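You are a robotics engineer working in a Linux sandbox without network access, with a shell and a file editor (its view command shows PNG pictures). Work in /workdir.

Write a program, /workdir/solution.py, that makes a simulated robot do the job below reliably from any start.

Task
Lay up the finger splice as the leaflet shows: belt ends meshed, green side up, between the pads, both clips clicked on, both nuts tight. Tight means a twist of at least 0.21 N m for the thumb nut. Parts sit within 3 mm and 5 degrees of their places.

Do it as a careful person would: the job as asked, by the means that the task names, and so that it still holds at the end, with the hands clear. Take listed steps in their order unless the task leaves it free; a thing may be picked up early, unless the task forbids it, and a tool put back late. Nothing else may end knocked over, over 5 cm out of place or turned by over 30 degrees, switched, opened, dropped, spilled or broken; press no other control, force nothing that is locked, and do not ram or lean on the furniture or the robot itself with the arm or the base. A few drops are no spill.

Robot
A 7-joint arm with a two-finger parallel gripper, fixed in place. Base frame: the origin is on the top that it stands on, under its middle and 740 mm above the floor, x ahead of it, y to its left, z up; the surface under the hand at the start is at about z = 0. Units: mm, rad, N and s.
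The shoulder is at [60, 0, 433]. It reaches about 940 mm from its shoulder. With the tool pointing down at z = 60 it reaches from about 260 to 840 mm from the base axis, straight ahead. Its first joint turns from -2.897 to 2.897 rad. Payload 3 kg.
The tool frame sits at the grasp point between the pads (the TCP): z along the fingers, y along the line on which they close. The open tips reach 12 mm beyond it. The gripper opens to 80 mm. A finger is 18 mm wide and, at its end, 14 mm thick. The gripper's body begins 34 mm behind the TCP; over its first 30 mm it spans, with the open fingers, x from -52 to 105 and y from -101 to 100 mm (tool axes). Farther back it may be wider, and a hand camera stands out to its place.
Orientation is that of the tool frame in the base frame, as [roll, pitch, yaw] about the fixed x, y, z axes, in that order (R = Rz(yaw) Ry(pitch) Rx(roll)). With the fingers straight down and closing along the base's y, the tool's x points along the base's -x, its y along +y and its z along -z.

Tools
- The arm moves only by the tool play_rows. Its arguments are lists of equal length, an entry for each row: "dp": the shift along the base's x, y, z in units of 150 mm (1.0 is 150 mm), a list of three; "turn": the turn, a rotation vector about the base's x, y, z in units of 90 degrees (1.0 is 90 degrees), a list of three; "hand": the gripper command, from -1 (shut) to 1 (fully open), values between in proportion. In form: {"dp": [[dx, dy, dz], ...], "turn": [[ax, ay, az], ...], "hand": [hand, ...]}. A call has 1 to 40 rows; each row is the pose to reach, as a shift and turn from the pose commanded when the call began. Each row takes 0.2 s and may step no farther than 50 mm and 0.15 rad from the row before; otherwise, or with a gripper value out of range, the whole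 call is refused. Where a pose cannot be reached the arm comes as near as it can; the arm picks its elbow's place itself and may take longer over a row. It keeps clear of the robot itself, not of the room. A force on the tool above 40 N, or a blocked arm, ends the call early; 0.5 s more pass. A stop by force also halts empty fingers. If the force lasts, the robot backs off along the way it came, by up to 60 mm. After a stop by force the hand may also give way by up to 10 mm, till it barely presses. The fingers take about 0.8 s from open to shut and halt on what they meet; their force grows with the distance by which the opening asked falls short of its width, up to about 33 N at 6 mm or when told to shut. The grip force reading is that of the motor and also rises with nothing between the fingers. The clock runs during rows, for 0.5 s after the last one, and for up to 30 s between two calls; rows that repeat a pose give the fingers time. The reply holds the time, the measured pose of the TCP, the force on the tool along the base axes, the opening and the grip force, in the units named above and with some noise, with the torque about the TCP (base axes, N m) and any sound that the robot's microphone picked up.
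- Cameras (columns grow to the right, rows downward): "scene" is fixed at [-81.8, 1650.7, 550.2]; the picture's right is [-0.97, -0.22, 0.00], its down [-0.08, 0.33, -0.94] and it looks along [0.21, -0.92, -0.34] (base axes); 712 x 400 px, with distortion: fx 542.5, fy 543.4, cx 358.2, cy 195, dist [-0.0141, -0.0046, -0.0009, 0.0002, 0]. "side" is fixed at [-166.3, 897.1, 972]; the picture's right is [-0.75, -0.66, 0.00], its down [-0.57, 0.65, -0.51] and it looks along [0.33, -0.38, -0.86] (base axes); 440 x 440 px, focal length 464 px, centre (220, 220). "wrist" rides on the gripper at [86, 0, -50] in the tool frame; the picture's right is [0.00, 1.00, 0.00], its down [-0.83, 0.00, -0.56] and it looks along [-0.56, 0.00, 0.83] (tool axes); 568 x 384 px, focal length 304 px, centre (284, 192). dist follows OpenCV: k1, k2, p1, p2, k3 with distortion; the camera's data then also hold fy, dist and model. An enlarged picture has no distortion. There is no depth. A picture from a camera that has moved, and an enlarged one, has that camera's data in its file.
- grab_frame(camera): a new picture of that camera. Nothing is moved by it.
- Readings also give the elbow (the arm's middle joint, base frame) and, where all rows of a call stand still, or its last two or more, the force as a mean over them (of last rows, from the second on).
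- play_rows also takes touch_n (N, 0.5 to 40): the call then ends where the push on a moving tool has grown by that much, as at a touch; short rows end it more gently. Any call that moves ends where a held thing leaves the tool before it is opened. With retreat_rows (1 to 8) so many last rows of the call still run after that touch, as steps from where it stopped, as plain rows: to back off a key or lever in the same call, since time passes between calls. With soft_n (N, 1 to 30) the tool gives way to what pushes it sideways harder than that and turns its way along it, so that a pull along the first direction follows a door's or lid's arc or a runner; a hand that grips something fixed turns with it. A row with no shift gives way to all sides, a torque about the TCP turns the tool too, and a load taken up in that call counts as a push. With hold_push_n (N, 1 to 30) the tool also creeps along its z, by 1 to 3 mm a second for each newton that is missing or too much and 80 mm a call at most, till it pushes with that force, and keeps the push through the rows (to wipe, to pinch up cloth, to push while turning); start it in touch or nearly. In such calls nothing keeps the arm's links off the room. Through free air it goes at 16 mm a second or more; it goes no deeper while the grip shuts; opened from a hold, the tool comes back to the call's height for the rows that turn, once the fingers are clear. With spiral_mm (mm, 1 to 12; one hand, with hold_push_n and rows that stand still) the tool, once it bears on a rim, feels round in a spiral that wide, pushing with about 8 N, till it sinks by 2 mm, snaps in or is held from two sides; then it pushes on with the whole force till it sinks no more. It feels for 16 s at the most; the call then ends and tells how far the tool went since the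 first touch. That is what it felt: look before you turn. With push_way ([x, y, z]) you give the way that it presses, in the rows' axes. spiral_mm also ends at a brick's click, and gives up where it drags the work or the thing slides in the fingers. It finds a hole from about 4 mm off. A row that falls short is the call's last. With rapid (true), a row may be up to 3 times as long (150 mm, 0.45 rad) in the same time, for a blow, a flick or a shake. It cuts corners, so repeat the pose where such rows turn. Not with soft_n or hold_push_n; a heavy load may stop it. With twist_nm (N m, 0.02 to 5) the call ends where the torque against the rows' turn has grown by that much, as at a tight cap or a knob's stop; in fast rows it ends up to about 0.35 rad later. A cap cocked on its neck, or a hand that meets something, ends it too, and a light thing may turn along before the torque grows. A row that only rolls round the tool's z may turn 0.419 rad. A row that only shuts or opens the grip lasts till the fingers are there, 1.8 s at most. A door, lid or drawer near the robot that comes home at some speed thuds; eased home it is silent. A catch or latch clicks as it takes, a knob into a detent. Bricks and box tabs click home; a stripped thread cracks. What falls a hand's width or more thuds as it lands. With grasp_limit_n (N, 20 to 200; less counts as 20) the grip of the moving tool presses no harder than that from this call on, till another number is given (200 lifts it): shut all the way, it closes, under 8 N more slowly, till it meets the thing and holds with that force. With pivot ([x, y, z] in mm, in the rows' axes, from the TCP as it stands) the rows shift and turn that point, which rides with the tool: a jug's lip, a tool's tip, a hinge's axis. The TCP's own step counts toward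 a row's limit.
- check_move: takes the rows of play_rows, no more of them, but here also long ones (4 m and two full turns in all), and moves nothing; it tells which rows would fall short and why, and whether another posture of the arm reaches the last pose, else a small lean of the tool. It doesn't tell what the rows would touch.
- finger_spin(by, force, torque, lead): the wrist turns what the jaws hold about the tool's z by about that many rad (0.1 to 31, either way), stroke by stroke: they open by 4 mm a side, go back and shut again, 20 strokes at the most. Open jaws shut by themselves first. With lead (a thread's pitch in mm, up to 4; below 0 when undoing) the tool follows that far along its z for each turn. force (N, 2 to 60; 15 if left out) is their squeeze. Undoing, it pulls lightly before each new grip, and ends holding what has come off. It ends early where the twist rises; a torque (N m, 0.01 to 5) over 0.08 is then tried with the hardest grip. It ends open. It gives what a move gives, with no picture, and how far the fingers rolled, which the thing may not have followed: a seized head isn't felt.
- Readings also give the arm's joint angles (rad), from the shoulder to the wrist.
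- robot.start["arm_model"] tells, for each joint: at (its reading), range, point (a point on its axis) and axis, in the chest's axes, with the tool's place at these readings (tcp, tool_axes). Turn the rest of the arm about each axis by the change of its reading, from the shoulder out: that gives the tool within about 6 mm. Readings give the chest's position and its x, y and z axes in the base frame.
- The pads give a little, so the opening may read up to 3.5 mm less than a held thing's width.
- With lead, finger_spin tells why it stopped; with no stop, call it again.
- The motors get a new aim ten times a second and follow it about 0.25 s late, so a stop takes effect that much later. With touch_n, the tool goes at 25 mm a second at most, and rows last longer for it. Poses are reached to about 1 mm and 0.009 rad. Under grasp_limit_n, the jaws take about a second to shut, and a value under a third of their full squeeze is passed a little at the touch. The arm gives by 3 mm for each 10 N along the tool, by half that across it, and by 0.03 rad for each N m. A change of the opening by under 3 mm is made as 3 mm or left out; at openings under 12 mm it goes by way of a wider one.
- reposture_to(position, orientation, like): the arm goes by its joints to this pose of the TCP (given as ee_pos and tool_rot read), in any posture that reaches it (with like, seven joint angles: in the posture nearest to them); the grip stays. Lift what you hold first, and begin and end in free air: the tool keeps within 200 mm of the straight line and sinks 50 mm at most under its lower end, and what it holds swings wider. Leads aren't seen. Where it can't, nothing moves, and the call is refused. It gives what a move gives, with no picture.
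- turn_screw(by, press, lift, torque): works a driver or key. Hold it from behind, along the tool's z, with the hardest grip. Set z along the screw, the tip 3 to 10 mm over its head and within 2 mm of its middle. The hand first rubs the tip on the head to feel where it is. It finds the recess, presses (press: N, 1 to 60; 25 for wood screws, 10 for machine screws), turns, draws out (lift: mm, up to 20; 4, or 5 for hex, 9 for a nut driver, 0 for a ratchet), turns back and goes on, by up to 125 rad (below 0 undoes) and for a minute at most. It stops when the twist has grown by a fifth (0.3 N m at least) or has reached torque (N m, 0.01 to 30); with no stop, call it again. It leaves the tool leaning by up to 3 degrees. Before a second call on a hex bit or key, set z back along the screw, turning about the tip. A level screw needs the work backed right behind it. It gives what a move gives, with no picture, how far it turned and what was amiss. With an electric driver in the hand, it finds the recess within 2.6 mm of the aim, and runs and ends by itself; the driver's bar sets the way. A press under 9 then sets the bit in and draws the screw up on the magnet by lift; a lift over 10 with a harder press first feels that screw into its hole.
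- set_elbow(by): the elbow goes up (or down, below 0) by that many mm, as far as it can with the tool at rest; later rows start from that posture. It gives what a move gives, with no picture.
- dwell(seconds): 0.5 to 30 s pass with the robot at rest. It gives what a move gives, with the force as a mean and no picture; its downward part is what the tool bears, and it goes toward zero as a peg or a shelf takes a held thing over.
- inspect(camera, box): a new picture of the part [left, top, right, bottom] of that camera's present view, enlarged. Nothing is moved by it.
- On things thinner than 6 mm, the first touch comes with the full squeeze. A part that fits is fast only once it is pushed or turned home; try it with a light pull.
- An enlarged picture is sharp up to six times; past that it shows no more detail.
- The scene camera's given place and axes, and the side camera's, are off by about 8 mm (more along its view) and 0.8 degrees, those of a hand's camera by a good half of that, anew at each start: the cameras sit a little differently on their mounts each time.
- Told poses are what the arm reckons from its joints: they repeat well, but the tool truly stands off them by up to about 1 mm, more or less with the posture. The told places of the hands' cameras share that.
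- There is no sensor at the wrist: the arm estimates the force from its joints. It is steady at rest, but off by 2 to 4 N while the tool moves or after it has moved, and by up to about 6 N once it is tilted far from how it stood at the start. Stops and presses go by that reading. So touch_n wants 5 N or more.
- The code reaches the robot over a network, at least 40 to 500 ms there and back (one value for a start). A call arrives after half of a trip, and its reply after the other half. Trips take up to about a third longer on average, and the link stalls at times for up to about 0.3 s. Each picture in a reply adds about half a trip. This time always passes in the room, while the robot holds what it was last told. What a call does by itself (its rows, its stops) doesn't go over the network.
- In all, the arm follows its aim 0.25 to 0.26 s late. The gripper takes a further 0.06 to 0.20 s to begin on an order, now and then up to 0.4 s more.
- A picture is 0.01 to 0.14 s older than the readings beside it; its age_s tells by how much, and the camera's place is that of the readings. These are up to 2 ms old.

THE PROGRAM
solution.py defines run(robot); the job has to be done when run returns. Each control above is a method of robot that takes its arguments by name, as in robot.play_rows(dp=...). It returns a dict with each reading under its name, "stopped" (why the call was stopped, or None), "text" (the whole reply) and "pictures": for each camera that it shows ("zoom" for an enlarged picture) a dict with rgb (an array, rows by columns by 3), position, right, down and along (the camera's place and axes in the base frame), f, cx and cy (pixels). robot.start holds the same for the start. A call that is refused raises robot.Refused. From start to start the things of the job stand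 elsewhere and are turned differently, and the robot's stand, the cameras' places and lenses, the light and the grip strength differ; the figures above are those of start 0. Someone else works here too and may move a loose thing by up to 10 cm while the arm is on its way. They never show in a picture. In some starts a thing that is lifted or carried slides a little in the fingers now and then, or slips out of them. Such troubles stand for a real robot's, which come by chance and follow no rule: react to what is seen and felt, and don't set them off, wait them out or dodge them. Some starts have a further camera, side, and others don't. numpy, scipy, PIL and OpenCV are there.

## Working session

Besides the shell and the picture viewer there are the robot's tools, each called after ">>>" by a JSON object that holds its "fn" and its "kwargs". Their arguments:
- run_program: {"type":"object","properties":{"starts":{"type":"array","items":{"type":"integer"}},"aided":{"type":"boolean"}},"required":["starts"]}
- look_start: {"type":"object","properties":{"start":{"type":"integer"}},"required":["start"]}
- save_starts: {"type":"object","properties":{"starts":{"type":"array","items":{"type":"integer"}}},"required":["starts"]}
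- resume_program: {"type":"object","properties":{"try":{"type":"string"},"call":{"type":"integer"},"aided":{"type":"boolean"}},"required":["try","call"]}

Start 0 reads:
time: 0.0
ee_pos: [272.7, 325.1, 288.2]
tool_rot: [-3.14, 0.0, -3.14]
ft_force: [0.0, 0.0, 0.0]
ft_torque: [0.0, 0.0, 0.0]
grip_width: 80.1
grasp_force: 0.1
joint angles: [0.955, -0.225, 0.038, 2.745, 0.014, 0.623, 0.981]
elbow: [63.0, 9.9, 759.0]
chest position: [0.2, 0.1, 433.1]
chest axes: [[1.0, 0.0004, 0.0], [-0.0004, 1.0, 0.0], [0.0, 0.0, 1.0]]
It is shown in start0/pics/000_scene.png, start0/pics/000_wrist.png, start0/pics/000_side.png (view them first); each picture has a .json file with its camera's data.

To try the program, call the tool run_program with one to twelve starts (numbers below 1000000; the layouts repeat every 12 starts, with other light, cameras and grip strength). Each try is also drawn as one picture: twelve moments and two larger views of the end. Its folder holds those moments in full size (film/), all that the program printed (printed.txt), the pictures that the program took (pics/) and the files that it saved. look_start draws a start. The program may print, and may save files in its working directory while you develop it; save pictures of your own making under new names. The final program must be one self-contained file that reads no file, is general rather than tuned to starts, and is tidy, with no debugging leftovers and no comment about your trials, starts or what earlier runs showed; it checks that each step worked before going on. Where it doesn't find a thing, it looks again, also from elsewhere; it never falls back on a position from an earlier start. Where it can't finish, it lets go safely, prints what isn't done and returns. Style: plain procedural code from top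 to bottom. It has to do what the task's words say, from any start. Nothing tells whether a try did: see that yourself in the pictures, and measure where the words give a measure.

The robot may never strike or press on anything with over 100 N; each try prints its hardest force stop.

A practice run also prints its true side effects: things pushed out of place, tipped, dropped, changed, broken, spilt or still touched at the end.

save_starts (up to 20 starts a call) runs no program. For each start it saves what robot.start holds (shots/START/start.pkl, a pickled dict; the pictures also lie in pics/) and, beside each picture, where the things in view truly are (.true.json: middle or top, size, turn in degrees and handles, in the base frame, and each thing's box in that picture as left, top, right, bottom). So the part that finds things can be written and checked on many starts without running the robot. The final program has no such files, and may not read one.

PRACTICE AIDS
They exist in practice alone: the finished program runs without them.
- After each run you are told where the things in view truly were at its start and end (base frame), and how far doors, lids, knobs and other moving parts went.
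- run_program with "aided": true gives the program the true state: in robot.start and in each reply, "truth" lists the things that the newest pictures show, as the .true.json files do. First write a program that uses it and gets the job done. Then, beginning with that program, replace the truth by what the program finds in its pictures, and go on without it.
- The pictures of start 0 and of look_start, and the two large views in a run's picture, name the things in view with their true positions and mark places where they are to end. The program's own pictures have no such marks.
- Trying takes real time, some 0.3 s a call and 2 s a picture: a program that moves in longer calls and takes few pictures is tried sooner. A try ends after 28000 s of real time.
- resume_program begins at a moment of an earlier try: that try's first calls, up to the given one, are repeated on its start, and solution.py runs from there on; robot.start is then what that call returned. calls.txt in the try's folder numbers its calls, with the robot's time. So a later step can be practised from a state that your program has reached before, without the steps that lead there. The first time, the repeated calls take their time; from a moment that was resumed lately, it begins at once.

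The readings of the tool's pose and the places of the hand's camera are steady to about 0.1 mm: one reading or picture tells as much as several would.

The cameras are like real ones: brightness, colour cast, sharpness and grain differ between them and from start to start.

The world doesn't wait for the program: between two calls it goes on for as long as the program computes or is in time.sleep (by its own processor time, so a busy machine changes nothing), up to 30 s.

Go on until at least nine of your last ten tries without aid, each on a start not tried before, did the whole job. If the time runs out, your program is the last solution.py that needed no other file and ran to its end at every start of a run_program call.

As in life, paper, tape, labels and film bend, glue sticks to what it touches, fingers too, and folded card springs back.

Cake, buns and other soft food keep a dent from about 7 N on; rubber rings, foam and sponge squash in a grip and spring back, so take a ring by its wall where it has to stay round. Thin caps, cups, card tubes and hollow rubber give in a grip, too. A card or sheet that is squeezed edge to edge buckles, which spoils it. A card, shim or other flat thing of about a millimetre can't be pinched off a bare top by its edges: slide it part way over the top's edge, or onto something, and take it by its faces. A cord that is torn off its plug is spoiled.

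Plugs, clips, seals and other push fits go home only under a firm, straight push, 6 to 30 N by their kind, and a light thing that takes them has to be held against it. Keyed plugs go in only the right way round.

```bash
cd /workdir; ls -laR . | head -50; cat start0/pics/*.json
```

```text
.:
total 16
drwxr-xr-x  4 agent agent 4096 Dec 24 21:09 .
drwxr-xr-x 22 root  root  4096 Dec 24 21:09 ..
drwxr-xr-x  2 agent agent 4096 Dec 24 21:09 pics
drwxr-xr-x  3 agent agent 4096 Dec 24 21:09 start0

./pics:
total 8
drwxr-xr-x 2 agent agent 4096 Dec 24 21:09 .
drwxr-xr-x 4 agent agent 4096 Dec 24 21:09 ..

./start0:
total 12
drwxr-xr-x 3 agent agent 4096 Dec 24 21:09 .
drwxr-xr-x 4 agent agent 4096 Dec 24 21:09 ..
drwxr-xr-x 2 agent agent 4096 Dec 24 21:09 pics

./start0/pics:
total 1036
drwxr-xr-x 2 agent agent   4096 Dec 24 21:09 .
drwxr-xr-x 3 agent agent   4096 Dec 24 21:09 ..
-rw-r--r-- 1 agent agent    276 Jan  1  1970 000_scene.json
-rw-r--r-- 1 agent agent 439672 Jan  1  1970 000_scene.png
-rw-r--r-- 1 agent agent    197 Jan  1  1970 000_side.json
-rw-r--r-- 1 agent agent 297854 Jan  1  1970 000_side.png
-rw-r--r-- 1 agent agent    193 Jan  1  1970 000_wrist.json
-rw-r--r-- 1 agent agent 297881 Jan  1  1970 000_wrist.png
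{"position": [-81.8, 1650.7, 550.2], "right": [-0.9747, -0.2234, 0.0], "down": [-0.0765, 0.334, -0.9395], "along": [0.2099, -0.9157, -0.3426], "f": 542.5, "cx": 358.2, "cy": 195.0, "fy": 543.4, "dist": [-0.0141, -0.0046, -0.0009, 0.0002, 0], "model": "radial", "age_s": 0.028}{"position": [-166.3, 897.1, 972.0], "right": [-0.7534, -0.6575, 0.0], "down": [-0.5667, 0.6494, -0.5071], "along": [0.3334, -0.3821, -0.8619], "f": 463.7, "cx": 220.0, "cy": 220.0, "age_s": 0.021}{"position": [184.4, 324.4, 337.5], "right": [-0.0032, 1.0, -0.0016], "down": [0.8274, 0.0035, 0.5615], "along": [0.5615, 0.0004, -0.8274], "f": 303.7, "cx": 284.0, "cy": 192.0, "age_s": 0.021}
```

View /workdir/start0/pics/000_scene.png

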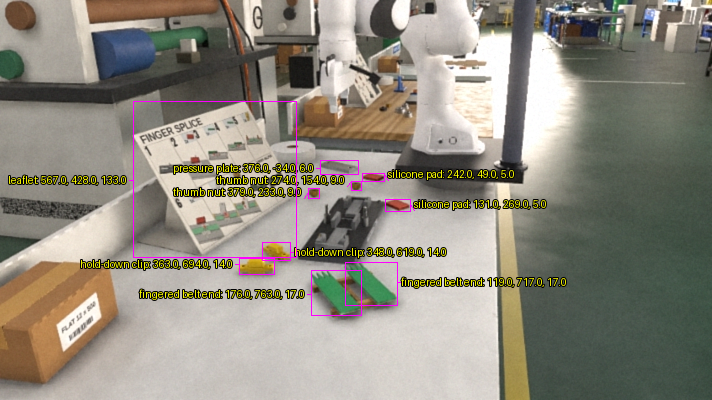

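View /workdir/start0/pics/000_wrist.png

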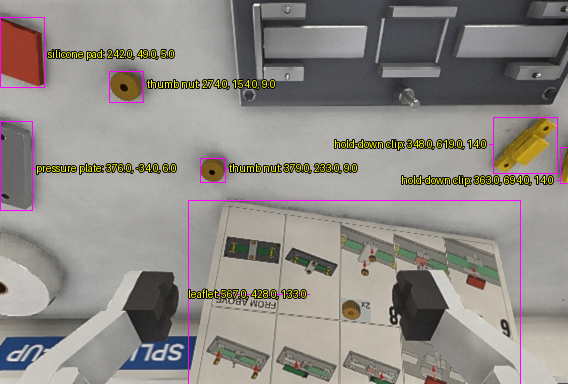

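View /workdir/start0/pics/000_side.png

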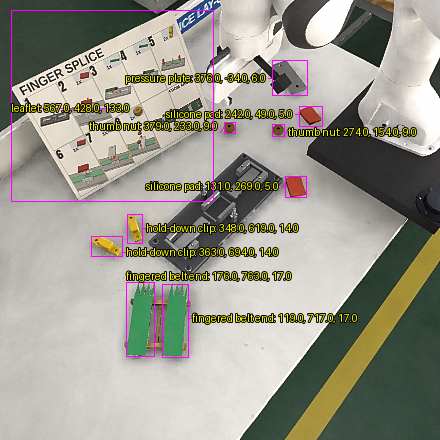

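>>> {"fn": "save_starts", "kwargs": {"starts": [0,1,2,3,4,5,6,7,8,9,10,11]}}

```text
shots/0: start.pkl, pics/000_scene.true.json, pics/000_wrist.true.json, pics/000_side.true.json
shots/1: start.pkl, pics/000_scene.true.json, pics/000_wrist.true.json, pics/000_side.true.json
shots/2: start.pkl, pics/000_scene.true.json, pics/000_wrist.true.json, pics/000_side.true.json
shots/3: start.pkl, pics/000_scene.true.json, pics/000_wrist.true.json, pics/000_side.true.json
shots/4: start.pkl, pics/000_scene.true.json, pics/000_wrist.true.json, pics/000_side.true.json
shots/5: start.pkl, pics/000_scene.true.json, pics/000_wrist.true.json, pics/000_side.true.json
shots/6: start.pkl, pics/000_scene.true.json, pics/000_wrist.true.json, pics/000_side.true.json
shots/7: start.pkl, pics/000_scene.true.json, pics/000_wrist.true.json, pics/000_side.true.json
shots/8: start.pkl, pics/000_scene.true.json, pics/000_wrist.true.json, pics/000_side.true.json
shots/9: start.pkl, pics/000_scene.true.json, pics/000_wrist.true.json, pics/000_side.true.json
shots/10: start.pkl, pics/000_scene.true.json, pics/000_wrist.true.json, pics/000_side.true.json
shots/11: start.pkl, pics/000_scene.true.json, pics/000_wrist.true.json, pics/000_side.true.json
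```

```bash
cd /workdir; ls shots/0/pics; cat shots/0/pics/000_side.true.json; echo; python3 -c "
import pickle,numpy as np
s=pickle.load(open('shots/0/start.pkl','rb'))
for k,v in s.items():
    if k=='pictures':
        for c,p in v.items(): print(c,{a:(b.shape if a=='rgb' else b) for a,b in p.items()})
    else: print(k,v)
"; nproc; free -g; python3 -V; pip list 2>/dev/null
```

```text
000_scene.json
000_scene.png
000_scene.true.json
000_side.json
000_side.png
000_side.true.json
000_wrist.json
000_wrist.png
000_wrist.true.json
{"time_s": 0.0, "things": [{"name": "fingered belt end", "centre": [119.0, 717.0, 17.0], "size": [158.0, 40.0, 5.0], "yaw": -51.0, "tilt": 0, "foot_top_z": [14.0, 19.0], "box": [162, 284, 188, 357]}, {"name": "silicone pad", "centre": [131.0, 269.0, 5.0], "size": [56.0, 40.0, 10.0], "yaw": -39.0, "tilt": 0, "foot_top_z": [0.0, 10.0], "box": [285, 176, 306, 197]}, {"name": "fingered belt end", "centre": [176.0, 763.0, 17.0], "size": [158.0, 40.0, 5.0], "yaw": -51.0, "tilt": 0, "foot_top_z": [14.0, 19.0], "box": [126, 282, 154, 356]}, {"name": "silicone pad", "centre": [242.0, 49.0, 5.0], "size": [56.0, 40.0, 10.0], "yaw": 158.0, "tilt": 0, "foot_top_z": [0.0, 10.0], "box": [299, 106, 322, 126]}, {"name": "pressure plate", "centre": [376.0, -34.0, 6.0], "size": [50.0, 124.0, 12.0], "yaw": 65.0, "tilt": 0, "foot_top_z": [0.0, 12.0], "box": [272, 60, 307, 95]}, {"name": "hold-down clip", "centre": [363.0, 694.0, 14.0], "size": [18.0, 72.0, 29.0], "yaw": -77.0, "tilt": 0, "foot_top_z": [0.0, 29.0], "box": [91, 236, 122, 256]}, {"name": "thumb nut", "centre": [379.0, 233.0, 9.0], "size": [30.0, 30.0, 18.0], "yaw": -58.0, "tilt": 0, "foot_top_z": [0.0, 18.0], "box": [224, 122, 235, 133]}, {"name": "hold-down clip", "centre": [348.0, 619.0, 14.0], "size":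 [18.0, 72.0, 29.0], "yaw": -118.0, "tilt": 0, "foot_top_z": [0.0, 29.0], "box": [127, 214, 142, 243]}, {"name": "thumb nut", "centre": [274.0, 154.0, 9.0], "size": [30.0, 30.0, 18.0], "yaw": -57.0, "tilt": 0, "foot_top_z": [0.0, 18.0], "box": [272, 124, 284, 136]}, {"name": "leaflet", "centre": [567.0, 428.0, 133.0], "size": [420.0, 193.0, 265.0], "yaw": -101.0, "tilt": 0, "foot_top_z": [0.0, 265.0], "box": [11, 10, 213, 201]}]}
stopped None
text time: 0.0
ee_pos: [272.7, 325.1, 288.2]
tool_rot: [-3.14, 0.0, -3.14]
ft_force: [0.0, 0.0, 0.0]
ft_torque: [0.0, 0.0, 0.0]
grip_width: 80.1
grasp_force: 0.1
joint angles: [0.955, -0.225, 0.038, 2.745, 0.014, 0.623, 0.981]
elbow: [63.0, 9.9, 759.0]
chest position: [0.2, 0.1, 433.1]
chest axes: [[1.0, 0.0004, 0.0], [-0.0004, 1.0, 0.0], [0.0, 0.0, 1.0]]
time 0.0
ee_pos [272.7, 325.1, 288.2]
tool_rot [-3.14, 0.0, -3.14]
ft_force [0.0, 0.0, 0.0]
ft_torque [0.0, 0.0, 0.0]
grip_width 80.1
grasp_force 0.1
joint angles [0.955, -0.225, 0.038, 2.745, 0.014, 0.623, 0.981]
elbow [63.0, 9.9, 759.0]
chest position [0.2, 0.1, 433.1]
chest axes [[1.0, 0.0004, 0.0], [-0.0004, 1.0, 0.0], [0.0, 0.0, 1.0]]
scene {'position': array([ -81.8, 1650.7,  550.2]), 'right': array([-0.9747, -0.2234,  0.    ]), 'down': array([-0.0765,  0.334 , -0.9395]), 'along': array([ 0.2099, -0.9157, -0.3426]), 'f': 542.5, 'cx': 358.2, 'cy': 195.0, 'fy': 543.4, 'dist': array([-0.0141, -0.0046, -0.0009,  0.0002,  0.    ]), 'model': 'radial', 'age_s': 0.028, 'rgb': (400, 712, 3)}
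wrist {'position': array([184.4, 324.4, 337.5]), 'right': array([-0.0032,  1.    , -0.0016]), 'down': array([0.8274, 0.0035, 0.5615]), 'along': array([ 5.615e-01,  4.000e-04, -8.274e-01]), 'f': 303.7, 'cx': 284.0, 'cy': 192.0, 'age_s': 0.021, 'rgb': (384, 568, 3)}
side {'position': array([-166.3,  897.1,  972. ]), 'right': array([-0.7534, -0.6575,  0.    ]), 'down': array([-0.5667,  0.6494, -0.5071]), 'along': array([ 0.3334, -0.3821, -0.8619]), 'f': 463.7, 'cx': 220.0, 'cy': 220.0, 'age_s': 0.021, 'rgb': (440, 440, 3)}
arm_model {'at': [0.95539, -0.22515, 0.03787, 2.74488, 0.01326, 0.62273, 0.98], 'range': [[-2.86234, 2.86234], [-1.72788, 1.72788], [-2.86234, 2.86234], [0.10472, 3.03687], [-2.86234, 2.86234], [-0.57596, 3.12414], [-3.64774, 2.07694]], 'point': [[60.0, 0.0, 0.0], [60.0, 0.0, 0.0], [19.3, -57.6, 308.1], [63.1, 9.8, 326.5], [223.9, 252.0, 62.4], [223.9, 252.0, 62.4], [272.8, 325.0, -44.7]], 'axis': [[0.0, 0.0, 1.0], [-0.8166, 0.5772, 0.0], [-0.1289, -0.1823, 0.9748], [-0.8373, 0.5467, -0.0085], [0.3241, 0.4839, -0.8129], [-0.8314, 0.5557, -0.0007], [0.0, -0.0013, -1.0]], 'slides': [False, False, False, False, False, False, False], 'tcp': [272.8, 324.9, -144.7], 'tool_axes': [[-1.0, -0.0016, 0.0], [-0.0016, 1.0, -0.0013], [0.0, -0.0013, -1.0]]}
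2
               total        used        free      shared  buff/cache   available
Mem:               3           0           3           0           0           3
Swap:              0           0           0
Python 3.13.15
```

```bash
cd /workdir; python3 -c "
from PIL import Image
for cam in ['scene','side','wrist']:
    ims=[Image.open(f'shots/{i}/pics/000_{cam}.png') for i in range(12)]
    w=max(i.size[0] for i in ims);h=max(i.size[1] for i in ims)
    print(cam,[i.size for i in ims])
    n=3 if cam!='side' else 4
    M=Image.new('RGB',(w*n,h*(12//n)))
    for k,i in enumerate(ims): M.paste(i,((k%n)*w,(k//n)*h))
    M.save(f'pics/all_{cam}.png')
"
```

```text
scene [(712, 400), (712, 400), (712, 400), (712, 400), (712, 400), (712, 400), (712, 400), (712, 400), (712, 400), (712, 400), (712, 400), (712, 400)]
side [(440, 440), (440, 440), (440, 440), (440, 440), (440, 440), (440, 440), (440, 440), (440, 440), (440, 440), (440, 440), (440, 440), (440, 440)]
wrist [(568, 384), (568, 384), (568, 384), (568, 384), (568, 384), (568, 384), (568, 384), (568, 384), (568, 384), (568, 384), (568, 384), (568, 384)]
```

View /workdir/pics/all_scene.png

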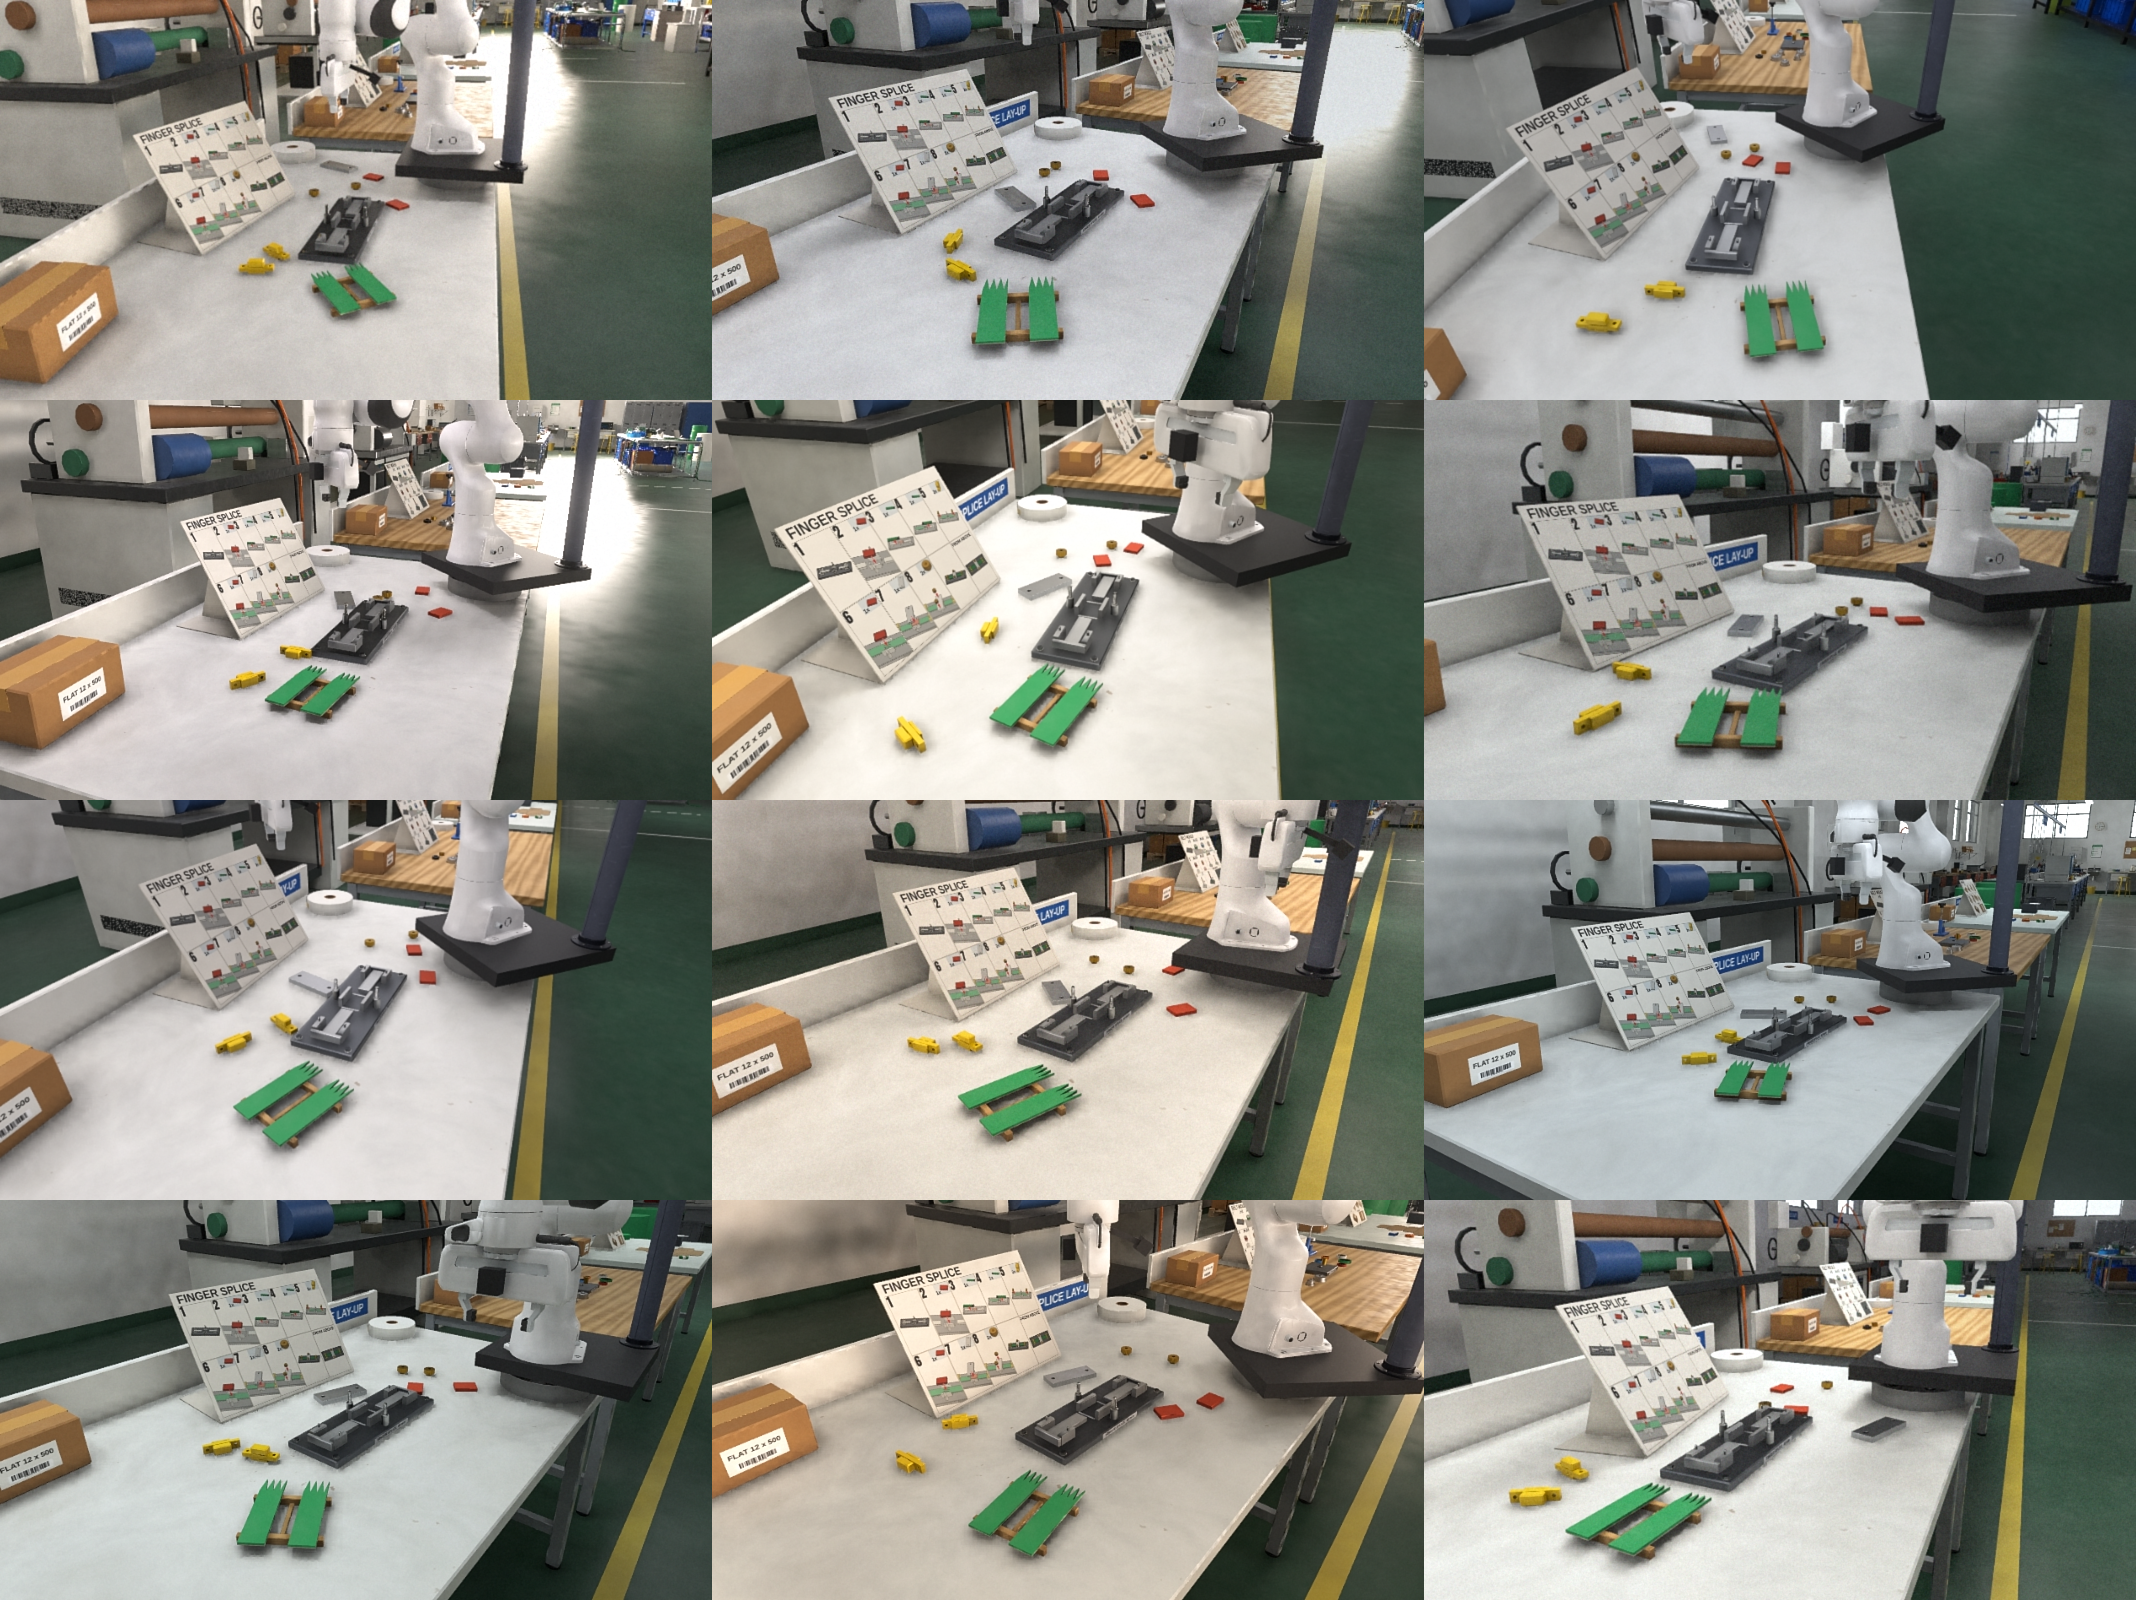

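View /workdir/pics/all_side.png

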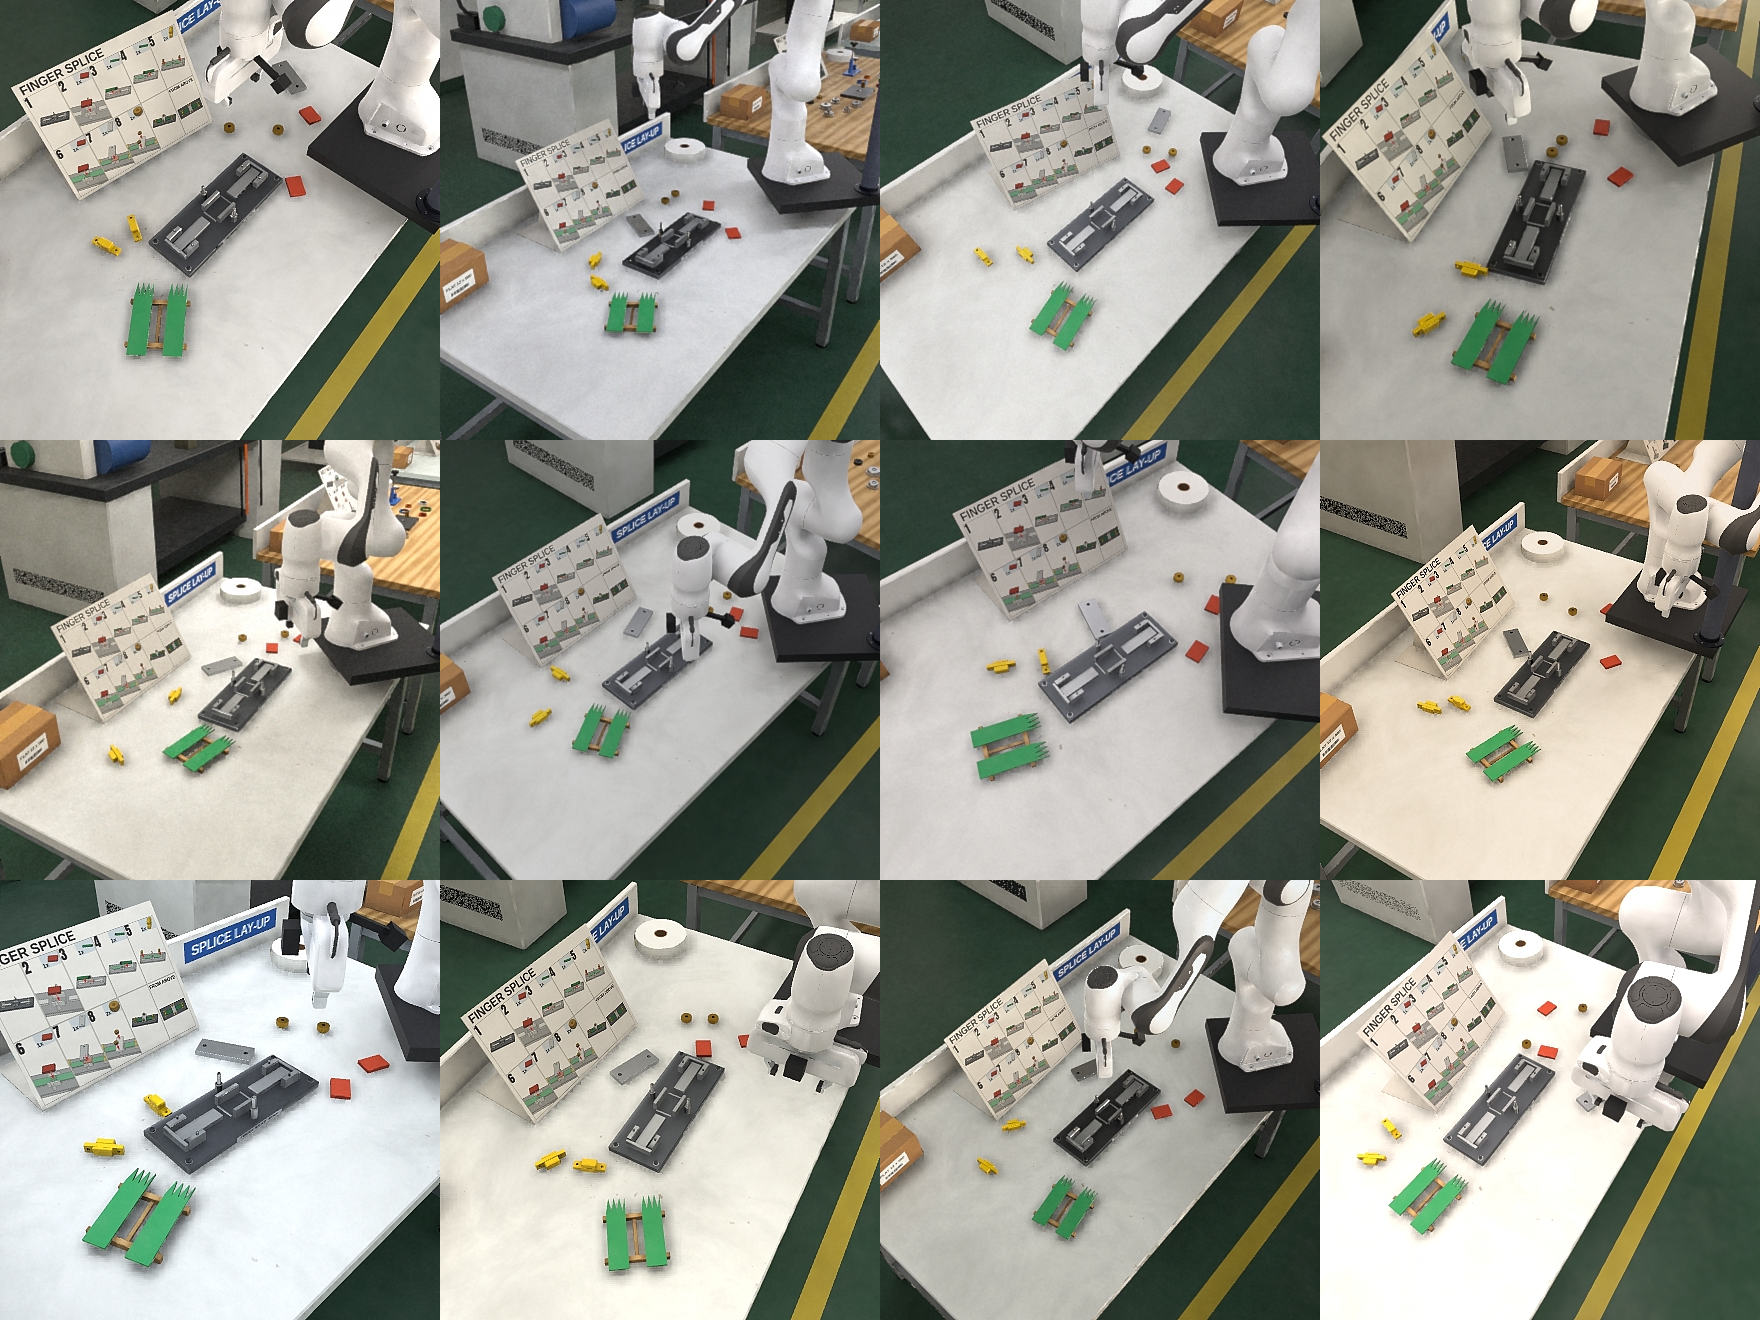

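View /workdir/pics/all_wrist.png

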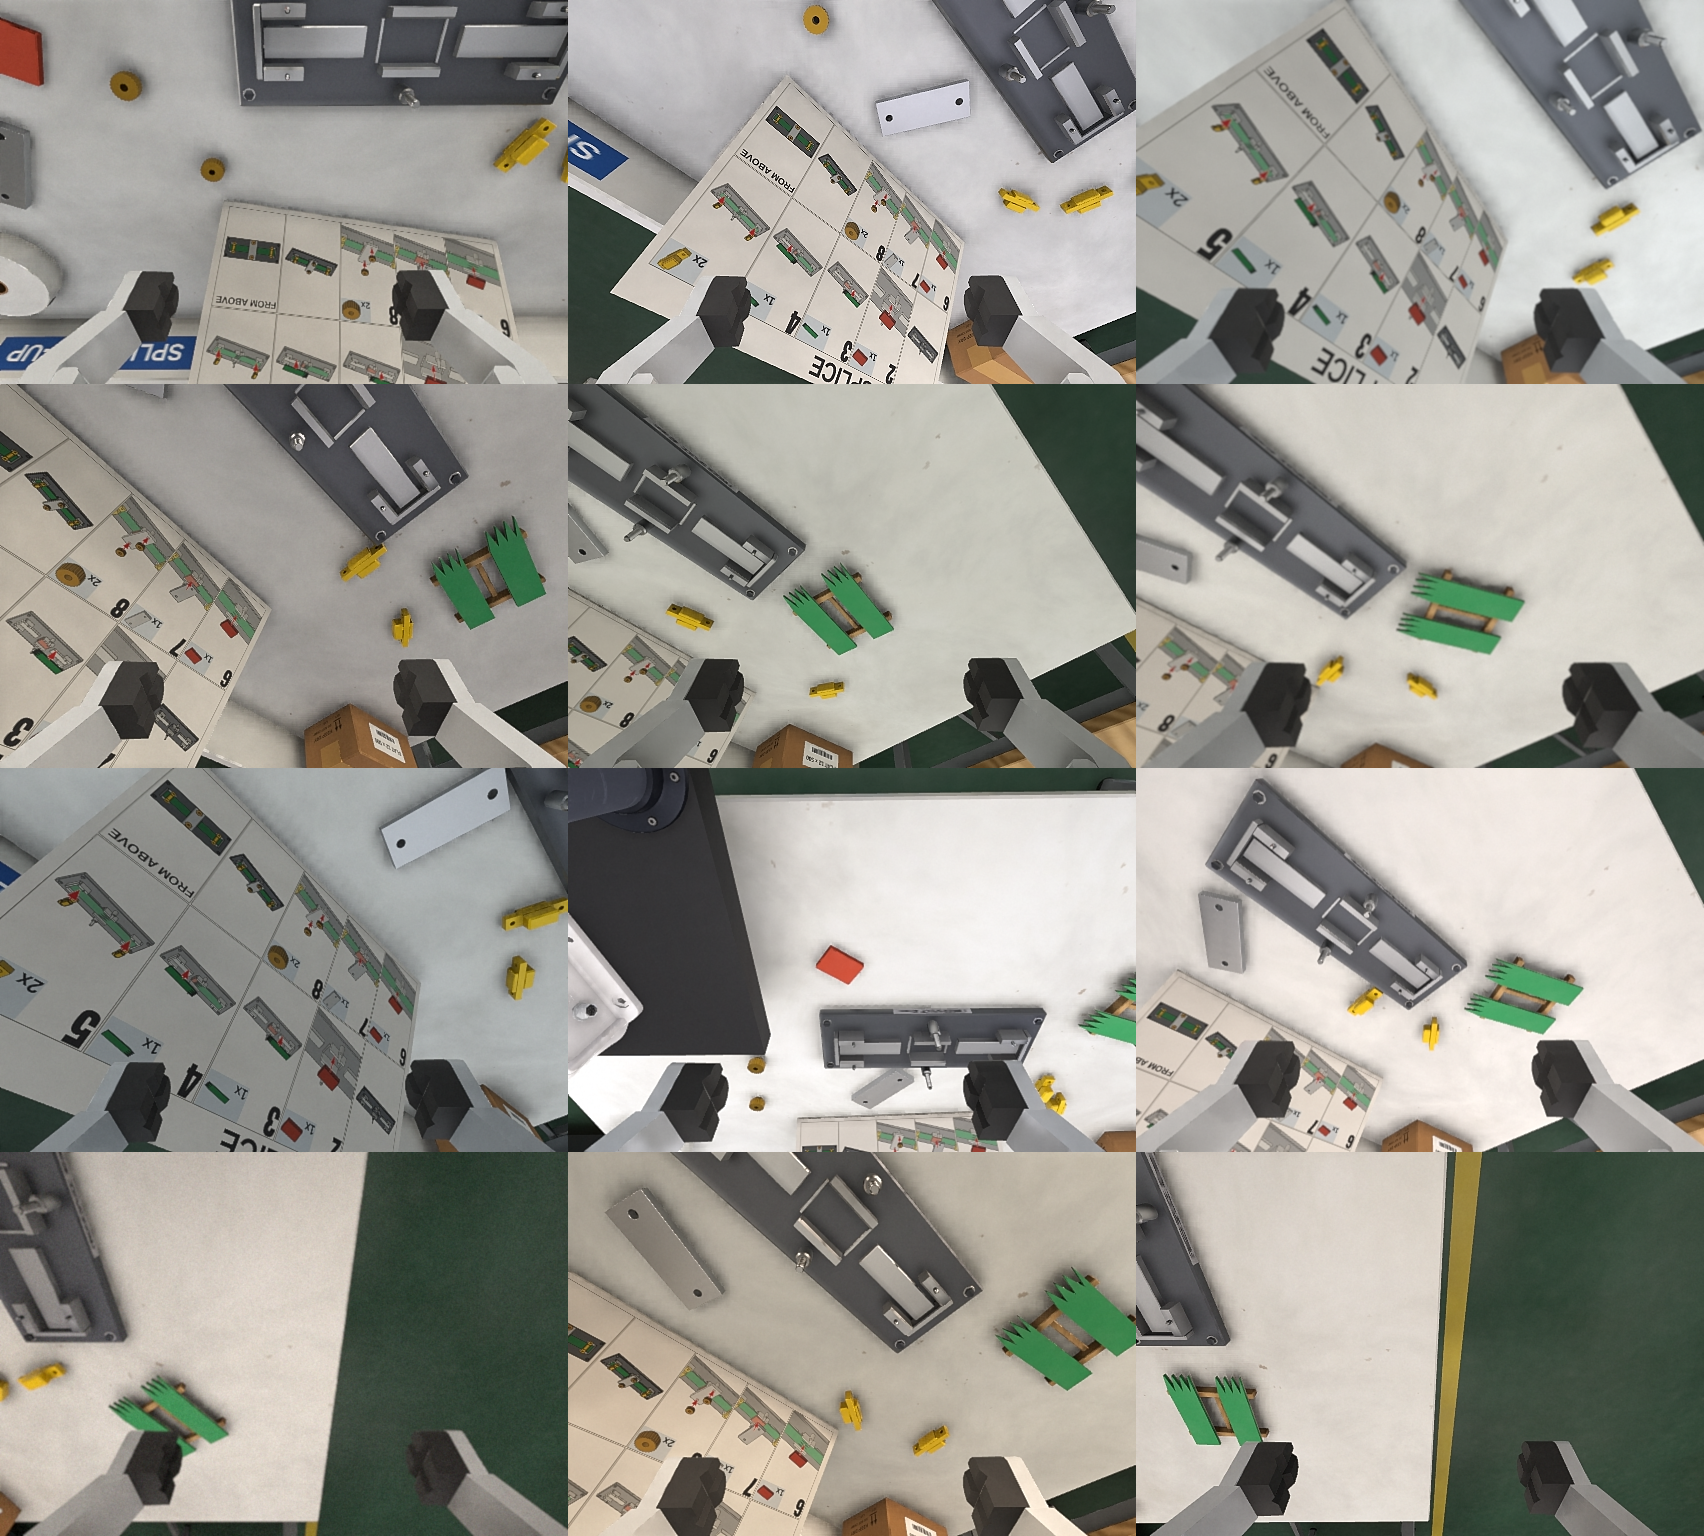

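```bash
cd /workdir; python3 -c "
import pickle,json,numpy as np
for i in range(12):
    s=pickle.load(open(f'shots/{i}/start.pkl','rb'))
    print('==',i,s['ee_pos'],s['tool_rot'],s['joint angles'],s['chest position'], [c for c in ('scene','side','wrist') if c in s], s['wrist']['f'])
    seen={}
    for c in ('scene','side','wrist'):
        for t in json.load(open(f'shots/{i}/pics/000_{c}.true.json'))['things']:
            seen[(t['name'],tuple(t['centre']))]=t
    print('; '.join(f\"{k[0][-8:]} {[int(x) for x in t['centre']]} {int(t['yaw'])} r={int(np.hypot(*t['centre'][:2]))}\" for k,t in sorted(seen.items())))
    print(set((k[0],tuple(t['size'])) for k,t in seen.items()) if i<2 else '')
"
```

```text
Traceback (most recent call last):
  File "<string>", line 5, in <module>
    print('==',i,s['ee_pos'],s['tool_rot'],s['joint angles'],s['chest position'], [c for c in ('scene','side','wrist') if c in s], s['wrist']['f'])
                                                                                                                                   ~^^^^^^^^^
KeyError: 'wrist'
```

>>> {"fn": "look_start", "kwargs": {"start": 1}}

```text
time: 0.0
ee_pos: [517.1, 1.9, 359.4]
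tool_rot: [3.142, 0.0, 3.14]
ft_force: [0.0, 0.0, 0.0]
ft_torque: [0.0, 0.0, 0.0]
grip_width: 80.0
grasp_force: 0.0
joint angles: [-0.012, -0.175, 0.016, 2.468, 0.003, 0.846, 0.002]
elbow: [85.8, 1.0, 759.0]
chest position: [-0.2, 0.0, 433.0]
chest axes: [[1.0, 0.0, 0.0], [0.0, 1.0, 0.0], [0.0, 0.0, 1.0]]
pictures: runs/002_start1/pics/000_scene.png, runs/002_start1/pics/000_wrist.png, runs/002_start1/pics/000_side.png
```

```bash
cd /workdir; python3 -c "
import pickle,json,numpy as np
for i in range(12):
    s=pickle.load(open(f'shots/{i}/start.pkl','rb'))
    P=s['pictures']
    print('==',i,s['ee_pos'],s['tool_rot'],s['joint angles'], list(P), P['wrist']['f'],P['scene']['position'])
    seen={}
    for c in ('scene','side','wrist'):
        for t in json.load(open(f'shots/{i}/pics/000_{c}.true.json'))['things']:
            seen[(t['name'],tuple(t['centre']))]=t
    print('; '.join(f\"{k[0][-5:]} {[int(x) for x in t['centre']]} {int(t['yaw'])} r={int(np.hypot(*t['centre'][:2]))}\" for k,t in sorted(seen.items())))
print(s.keys())
"
```

```text
== 0 [272.7, 325.1, 288.2] [-3.14, 0.0, -3.14] [0.955, -0.225, 0.038, 2.745, 0.014, 0.623, 0.981] ['scene', 'wrist', 'side'] 303.7 [ -81.8 1650.7  550.2]
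t end [119, 717, 17] -51 r=726; t end [176, 763, 17] -51 r=783;  clip [348, 619, 14] -118 r=710;  clip [363, 694, 14] -77 r=783; aflet [567, 428, 133] -101 r=710; plate [376, -34, 6] 65 r=377; e pad [131, 269, 5] -39 r=299; e pad [242, 49, 5] 158 r=246; b nut [274, 154, 9] -57 r=314; b nut [379, 233, 9] -58 r=444
== 1 [517.1, 1.9, 359.4] [3.142, 0.0, 3.14] [-0.012, -0.175, 0.016, 2.468, 0.003, 0.846, 0.002] ['scene', 'wrist', 'side'] 303.7 [ 760.7 1151.7  456. ]
t end [616, 545, 17] -102 r=822; t end [688, 529, 17] -102 r=867;  clip [726, 276, 9] -24 r=776;  clip [726, 391, 9] 33 r=824; aflet [739, -7, 133] -136 r=739; plate [568, 98, 6] 14 r=576; e pad [287, 198, 5] -92 r=348; e pad [319, 9, 5] -107 r=319; b nut [415, -87, 9] -151 r=424; b nut [459, -42, 9] -121 r=460
== 2 [483.0, -47.0, 336.4] [-3.141, 0.0, -3.142] [0.01, -0.229, -0.124, 2.592, -0.04, 0.777, -0.08] ['scene', 'wrist', 'side'] 303.7 [945.3 896.9 584.6]
t end [559, 470, 17] -121 r=730; t end [622, 432, 17] -121 r=757;  clip [709, 267, 9] -134 r=757;  clip [834, 274, 14] -135 r=877; aflet [641, -87, 133] -146 r=646; plate [258, -286, 6] -25 r=385; e pad [239, 20, 5] -132 r=239; e pad [277, -66, 5] -153 r=284; b nut [229, -123, 9] -108 r=259; b nut [320, -137, 9] 162 r=348
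== 3 [539.1, 103.8, 317.4] [3.142, 0.0, -3.141] [0.211, -0.007, 0.003, 2.4, 0.0, 0.749, 0.213] ['scene', 'wrist', 'side'] 303.7 [1020.7 1252.3  493.3]
t end [680, 431, 17] -141 r=805; t end [727, 374, 17] -141 r=817;  clip [681, 221, 9] 45 r=715;  clip [807, 302, 9] -80 r=861; aflet [668, -120, 133] -140 r=678; plate [435, -66, 6] 161 r=439; e pad [187, -52, 5] -128 r=194; e pad [243, 128, 5] -162 r=274; b nut [308, -50, 9] -165 r=312; b nut [353, -21, 9] -142 r=353
== 4 [364.7, 320.9, 332.5] [3.141, 0.0, -3.141] [0.777, -0.169, 0.035, 2.541, 0.009, 0.77, 0.806] ['scene', 'wrist', 'side'] 303.7 [833.7 856.5 539.1]
 rest [613, 305, 7] -146 r=684; t end [585, 331, 17] -146 r=672; t end [626, 269, 17] -146 r=681;  clip [623, 47, 9] -34 r=624;  clip [820, 270, 9] 16 r=863; plate [445, -78, 6] -75 r=451; e pad [137, -175, 5] -143 r=222; e pad [256, -143, 5] -110 r=293; b nut [186, -212, 9] 158 r=282; b nut [334, -225, 9] -170 r=402
== 5 [421.4, 347.4, 302.1] [-3.142, 0.0, 3.141] [0.77, 0.052, -0.003, 2.374, 0.0, 0.717, 0.766] ['scene', 'wrist', 'side'] 303.7 [ 749.3 1029.7  330.5]
 rest [646, 406, 7] -108 r=762; t end [608, 409, 17] -108 r=732; t end [679, 386, 17] -108 r=781;  clip [775, 190, 9] 50 r=797;  clip [818, 344, 9] -46 r=887; plate [540, -26, 6] 155 r=540; e pad [193, 31, 5] -14 r=195; e pad [225, -55, 5] -113 r=231; b nut [243, -138, 9] -168 r=279; b nut [311, -67, 9] -105 r=318
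== 6 [491.2, -221.5, 311.5] [3.141, 0.002, 3.14] [-0.463, -0.01, -0.01, 2.423, 0.002, 0.728, -0.475] ['scene', 'wrist', 'side'] 303.7 [723.9 854.8 526.8]
t end [598, 355, 17] -154 r=695; t end [630, 288, 17] -154 r=692;  clip [576, 98, 14] -158 r=584;  clip [680, 125, 9] 108 r=691; aflet [612, -234, 133] -135 r=655; plate [464, -50, 6] 30 r=466; e pad [143, -133, 5] 68 r=195; e pad [191, 23, 5] -119 r=192; b nut [98, -221, 9] 137 r=241; b nut [244, -213, 9] -133 r=323
== 7 [-80.2, 325.8, 301.2] [3.14, 0.005, -3.138] [0.853, -0.892, 1.222, 2.758, 0.983, 1.065, 1.267] ['scene', 'wrist', 'side'] 303.7 [-230.9 1218.7  446.4]
t end [131, 784, 17] -109 r=794; t end [201, 760, 17] -109 r=786;  clip [369, 687, 14] -95 r=779;  clip [432, 738, 9] -81 r=855; plate [372, 382, 6] -131 r=533; e pad [78, 310, 5] -125 r=319; e pad [192, 77, 5] -101 r=206; b nut [290, 155, 9] -4 r=328; b nut [414, 133, 9] -124 r=434
== 8 [371.0, 392.4, 336.2] [3.142, 0.0, -3.141] [0.892, -0.012, 0.009, 2.349, 0.0, 0.805, 0.901] ['scene', 'wrist', 'side'] 303.7 [ 814.  1489.3  417.5]
t end [590, 573, 17] -111 r=822; t end [659, 547, 17] -111 r=856;  clip [633, 301, 14] -136 r=700;  clip [715, 413, 9] -94 r=825; plate [508, 109, 6] -106 r=519; e pad [186, 142, 5] -155 r=234; e pad [268, 229, 5] -96 r=352; b nut [281, 13, 9] -167 r=281; b nut [375, -5, 9] -123 r=375
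== 9 [483.0, 52.4, 292.6] [-3.141, 0.002, -3.142] [0.077, -0.129, 0.047, 2.627, 0.01, 0.642, 0.117] ['scene', 'wrist', 'side'] 303.7 [1164.9  323.1  484.1]
t end [757, -105, 17] -146 r=764; t end [799, -166, 17] -146 r=816;  clip [687, -305, 14] -158 r=751;  clip [714, -389, 9] 61 r=813; plate [374, -372, 6] -110 r=527; e pad [144, -150, 5] -54 r=207; e pad [230, -246, 5] -151 r=336; b nut [119, -271, 9] -162 r=295; b nut [152, -337, 9] -151 r=369
== 10 [502.1, 167.3, 295.6] [3.142, 0.002, 3.141] [0.363, -0.01, -0.002, 2.475, 0.0, 0.674, 0.363] ['scene', 'wrist', 'side'] 303.7 [ 607.4 1024.7  530. ]
 rest [626, 457, 7] -124 r=775; t end [591, 470, 17] -124 r=755; t end [652, 429, 17] -124 r=780;  clip [766, 171, 9] -77 r=784;  clip [840, 309, 9] 50 r=895; aflet [747, -69, 133] -132 r=750; plate [521, -31, 6] 115 r=521; e pad [211, 109, 5] -139 r=237; e pad [319, 153, 5] -168 r=353; b nut [239, -109, 9] -149 r=262; b nut [354, -172, 9] -146 r=393
== 11 [475.8, 95.0, 307.4] [3.141, 0.002, 3.141] [0.183, -0.162, 0.042, 2.615, 0.009, 0.688, 0.218] ['scene', 'wrist', 'side'] 303.7 [1260.8  222.1  371.5]
t end [754, -261, 17] 177 r=797; t end [758, -187, 17] 177 r=780;  clip [674, -435, 14] 167 r=802;  clip [767, -414, 9] 30 r=871; plate [271, -24, 6] -109 r=272; e pad [64, -331, 5] 171 r=337; e pad [219, -228, 5] 107 r=316; b nut [5, -230, 9] -7 r=230; b nut [233, -297, 9] 177 r=377
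dict_keys(['stopped', 'text', 'time', 'ee_pos', 'tool_rot', 'ft_force', 'ft_torque', 'grip_width', 'grasp_force', 'joint angles', 'elbow', 'chest position', 'chest axes', 'pictures', 'arm_model'])
```

View /workdir/runs/002_start1/pics/000_wrist.png

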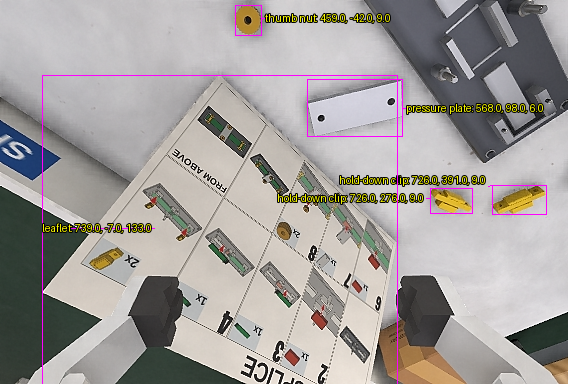

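```bash
cd /workdir; mkdir -p dev; cat > dev/base.py <<'EOF'
import numpy as np, cv2, pickle
from scipy.spatial.transform import Rotation as Rot

S = {}

def rotm(rpy):
    return Rot.from_euler('xyz', rpy).as_matrix()

def down(yaw):
    """tool pointing down; yaw 0: tool x = -base x"""
    return Rot.from_euler('z', yaw).as_matrix() @ np.diag([-1., 1., -1.])

def init(robot):
    S['p'] = np.array(robot.start['ee_pos'], float)
    S['R'] = rotm(robot.start['tool_rot'])
    S['hand'] = 1.0
    S['last'] = robot.start

def move(robot, p, R=None, hand=None, step=40., astep=0.13, extra=0, **kw):
    p = np.array(p, float)
    R = S['R'] if R is None else R
    hand = S['hand'] if hand is None else hand
    d = p - S['p']; w = Rot.from_matrix(R @ S['R'].T).as_rotvec()
    n = int(max(1, np.ceil(np.linalg.norm(d) / step), np.ceil(np.linalg.norm(w) / astep)))
    fr = [(i + 1) / n for i in range(n)] + [1.] * extra
    r = robot.play_rows(dp=[(d * f / 150).tolist() for f in fr], turn=[(w * f / (np.pi / 2)).tolist() for f in fr], hand=[hand] * len(fr), **kw)
    S['p'] = p; S['R'] = R; S['hand'] = hand; S['last'] = r
    if r['stopped']:
        S['p'] = np.array(r['ee_pos'], float); S['R'] = rotm(r['tool_rot'])
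    return r
EOF
cat dev/base.py > solution.py; cat >> solution.py <<'EOF'

def run(robot):
    init(robot)
    print(robot.start['truth'])
    # leaflet at 739,-7 yaw -136
    r = robot.inspect(camera='wrist', box=[30, 60, 420, 384])
    print(r['text']); print({k: v for k, v in r['pictures']['zoom'].items() if k != 'rgb'}, r['pictures']['zoom']['rgb'].shape)
    r = move(robot, [500, 100, 380], down(np.radians(-46)))
    print(r['text'], list(r['pictures']))
    r = robot.grab_frame(camera='wrist')
    for box in ([100, 100, 300, 240], [280, 100, 480, 240], [100, 200, 300, 340], [280, 200, 480, 340]):
        robot.inspect(camera='wrist', box=box)
    for box in ([110, 60, 340, 240],):
        robot.inspect(camera='scene', box=box)
    r = move(robot, [520, 250, 300], down(np.radians(-46)))
    r = robot.grab_frame(camera='wrist')
    print(r['truth'])
EOF
```

```text
(no output)
```

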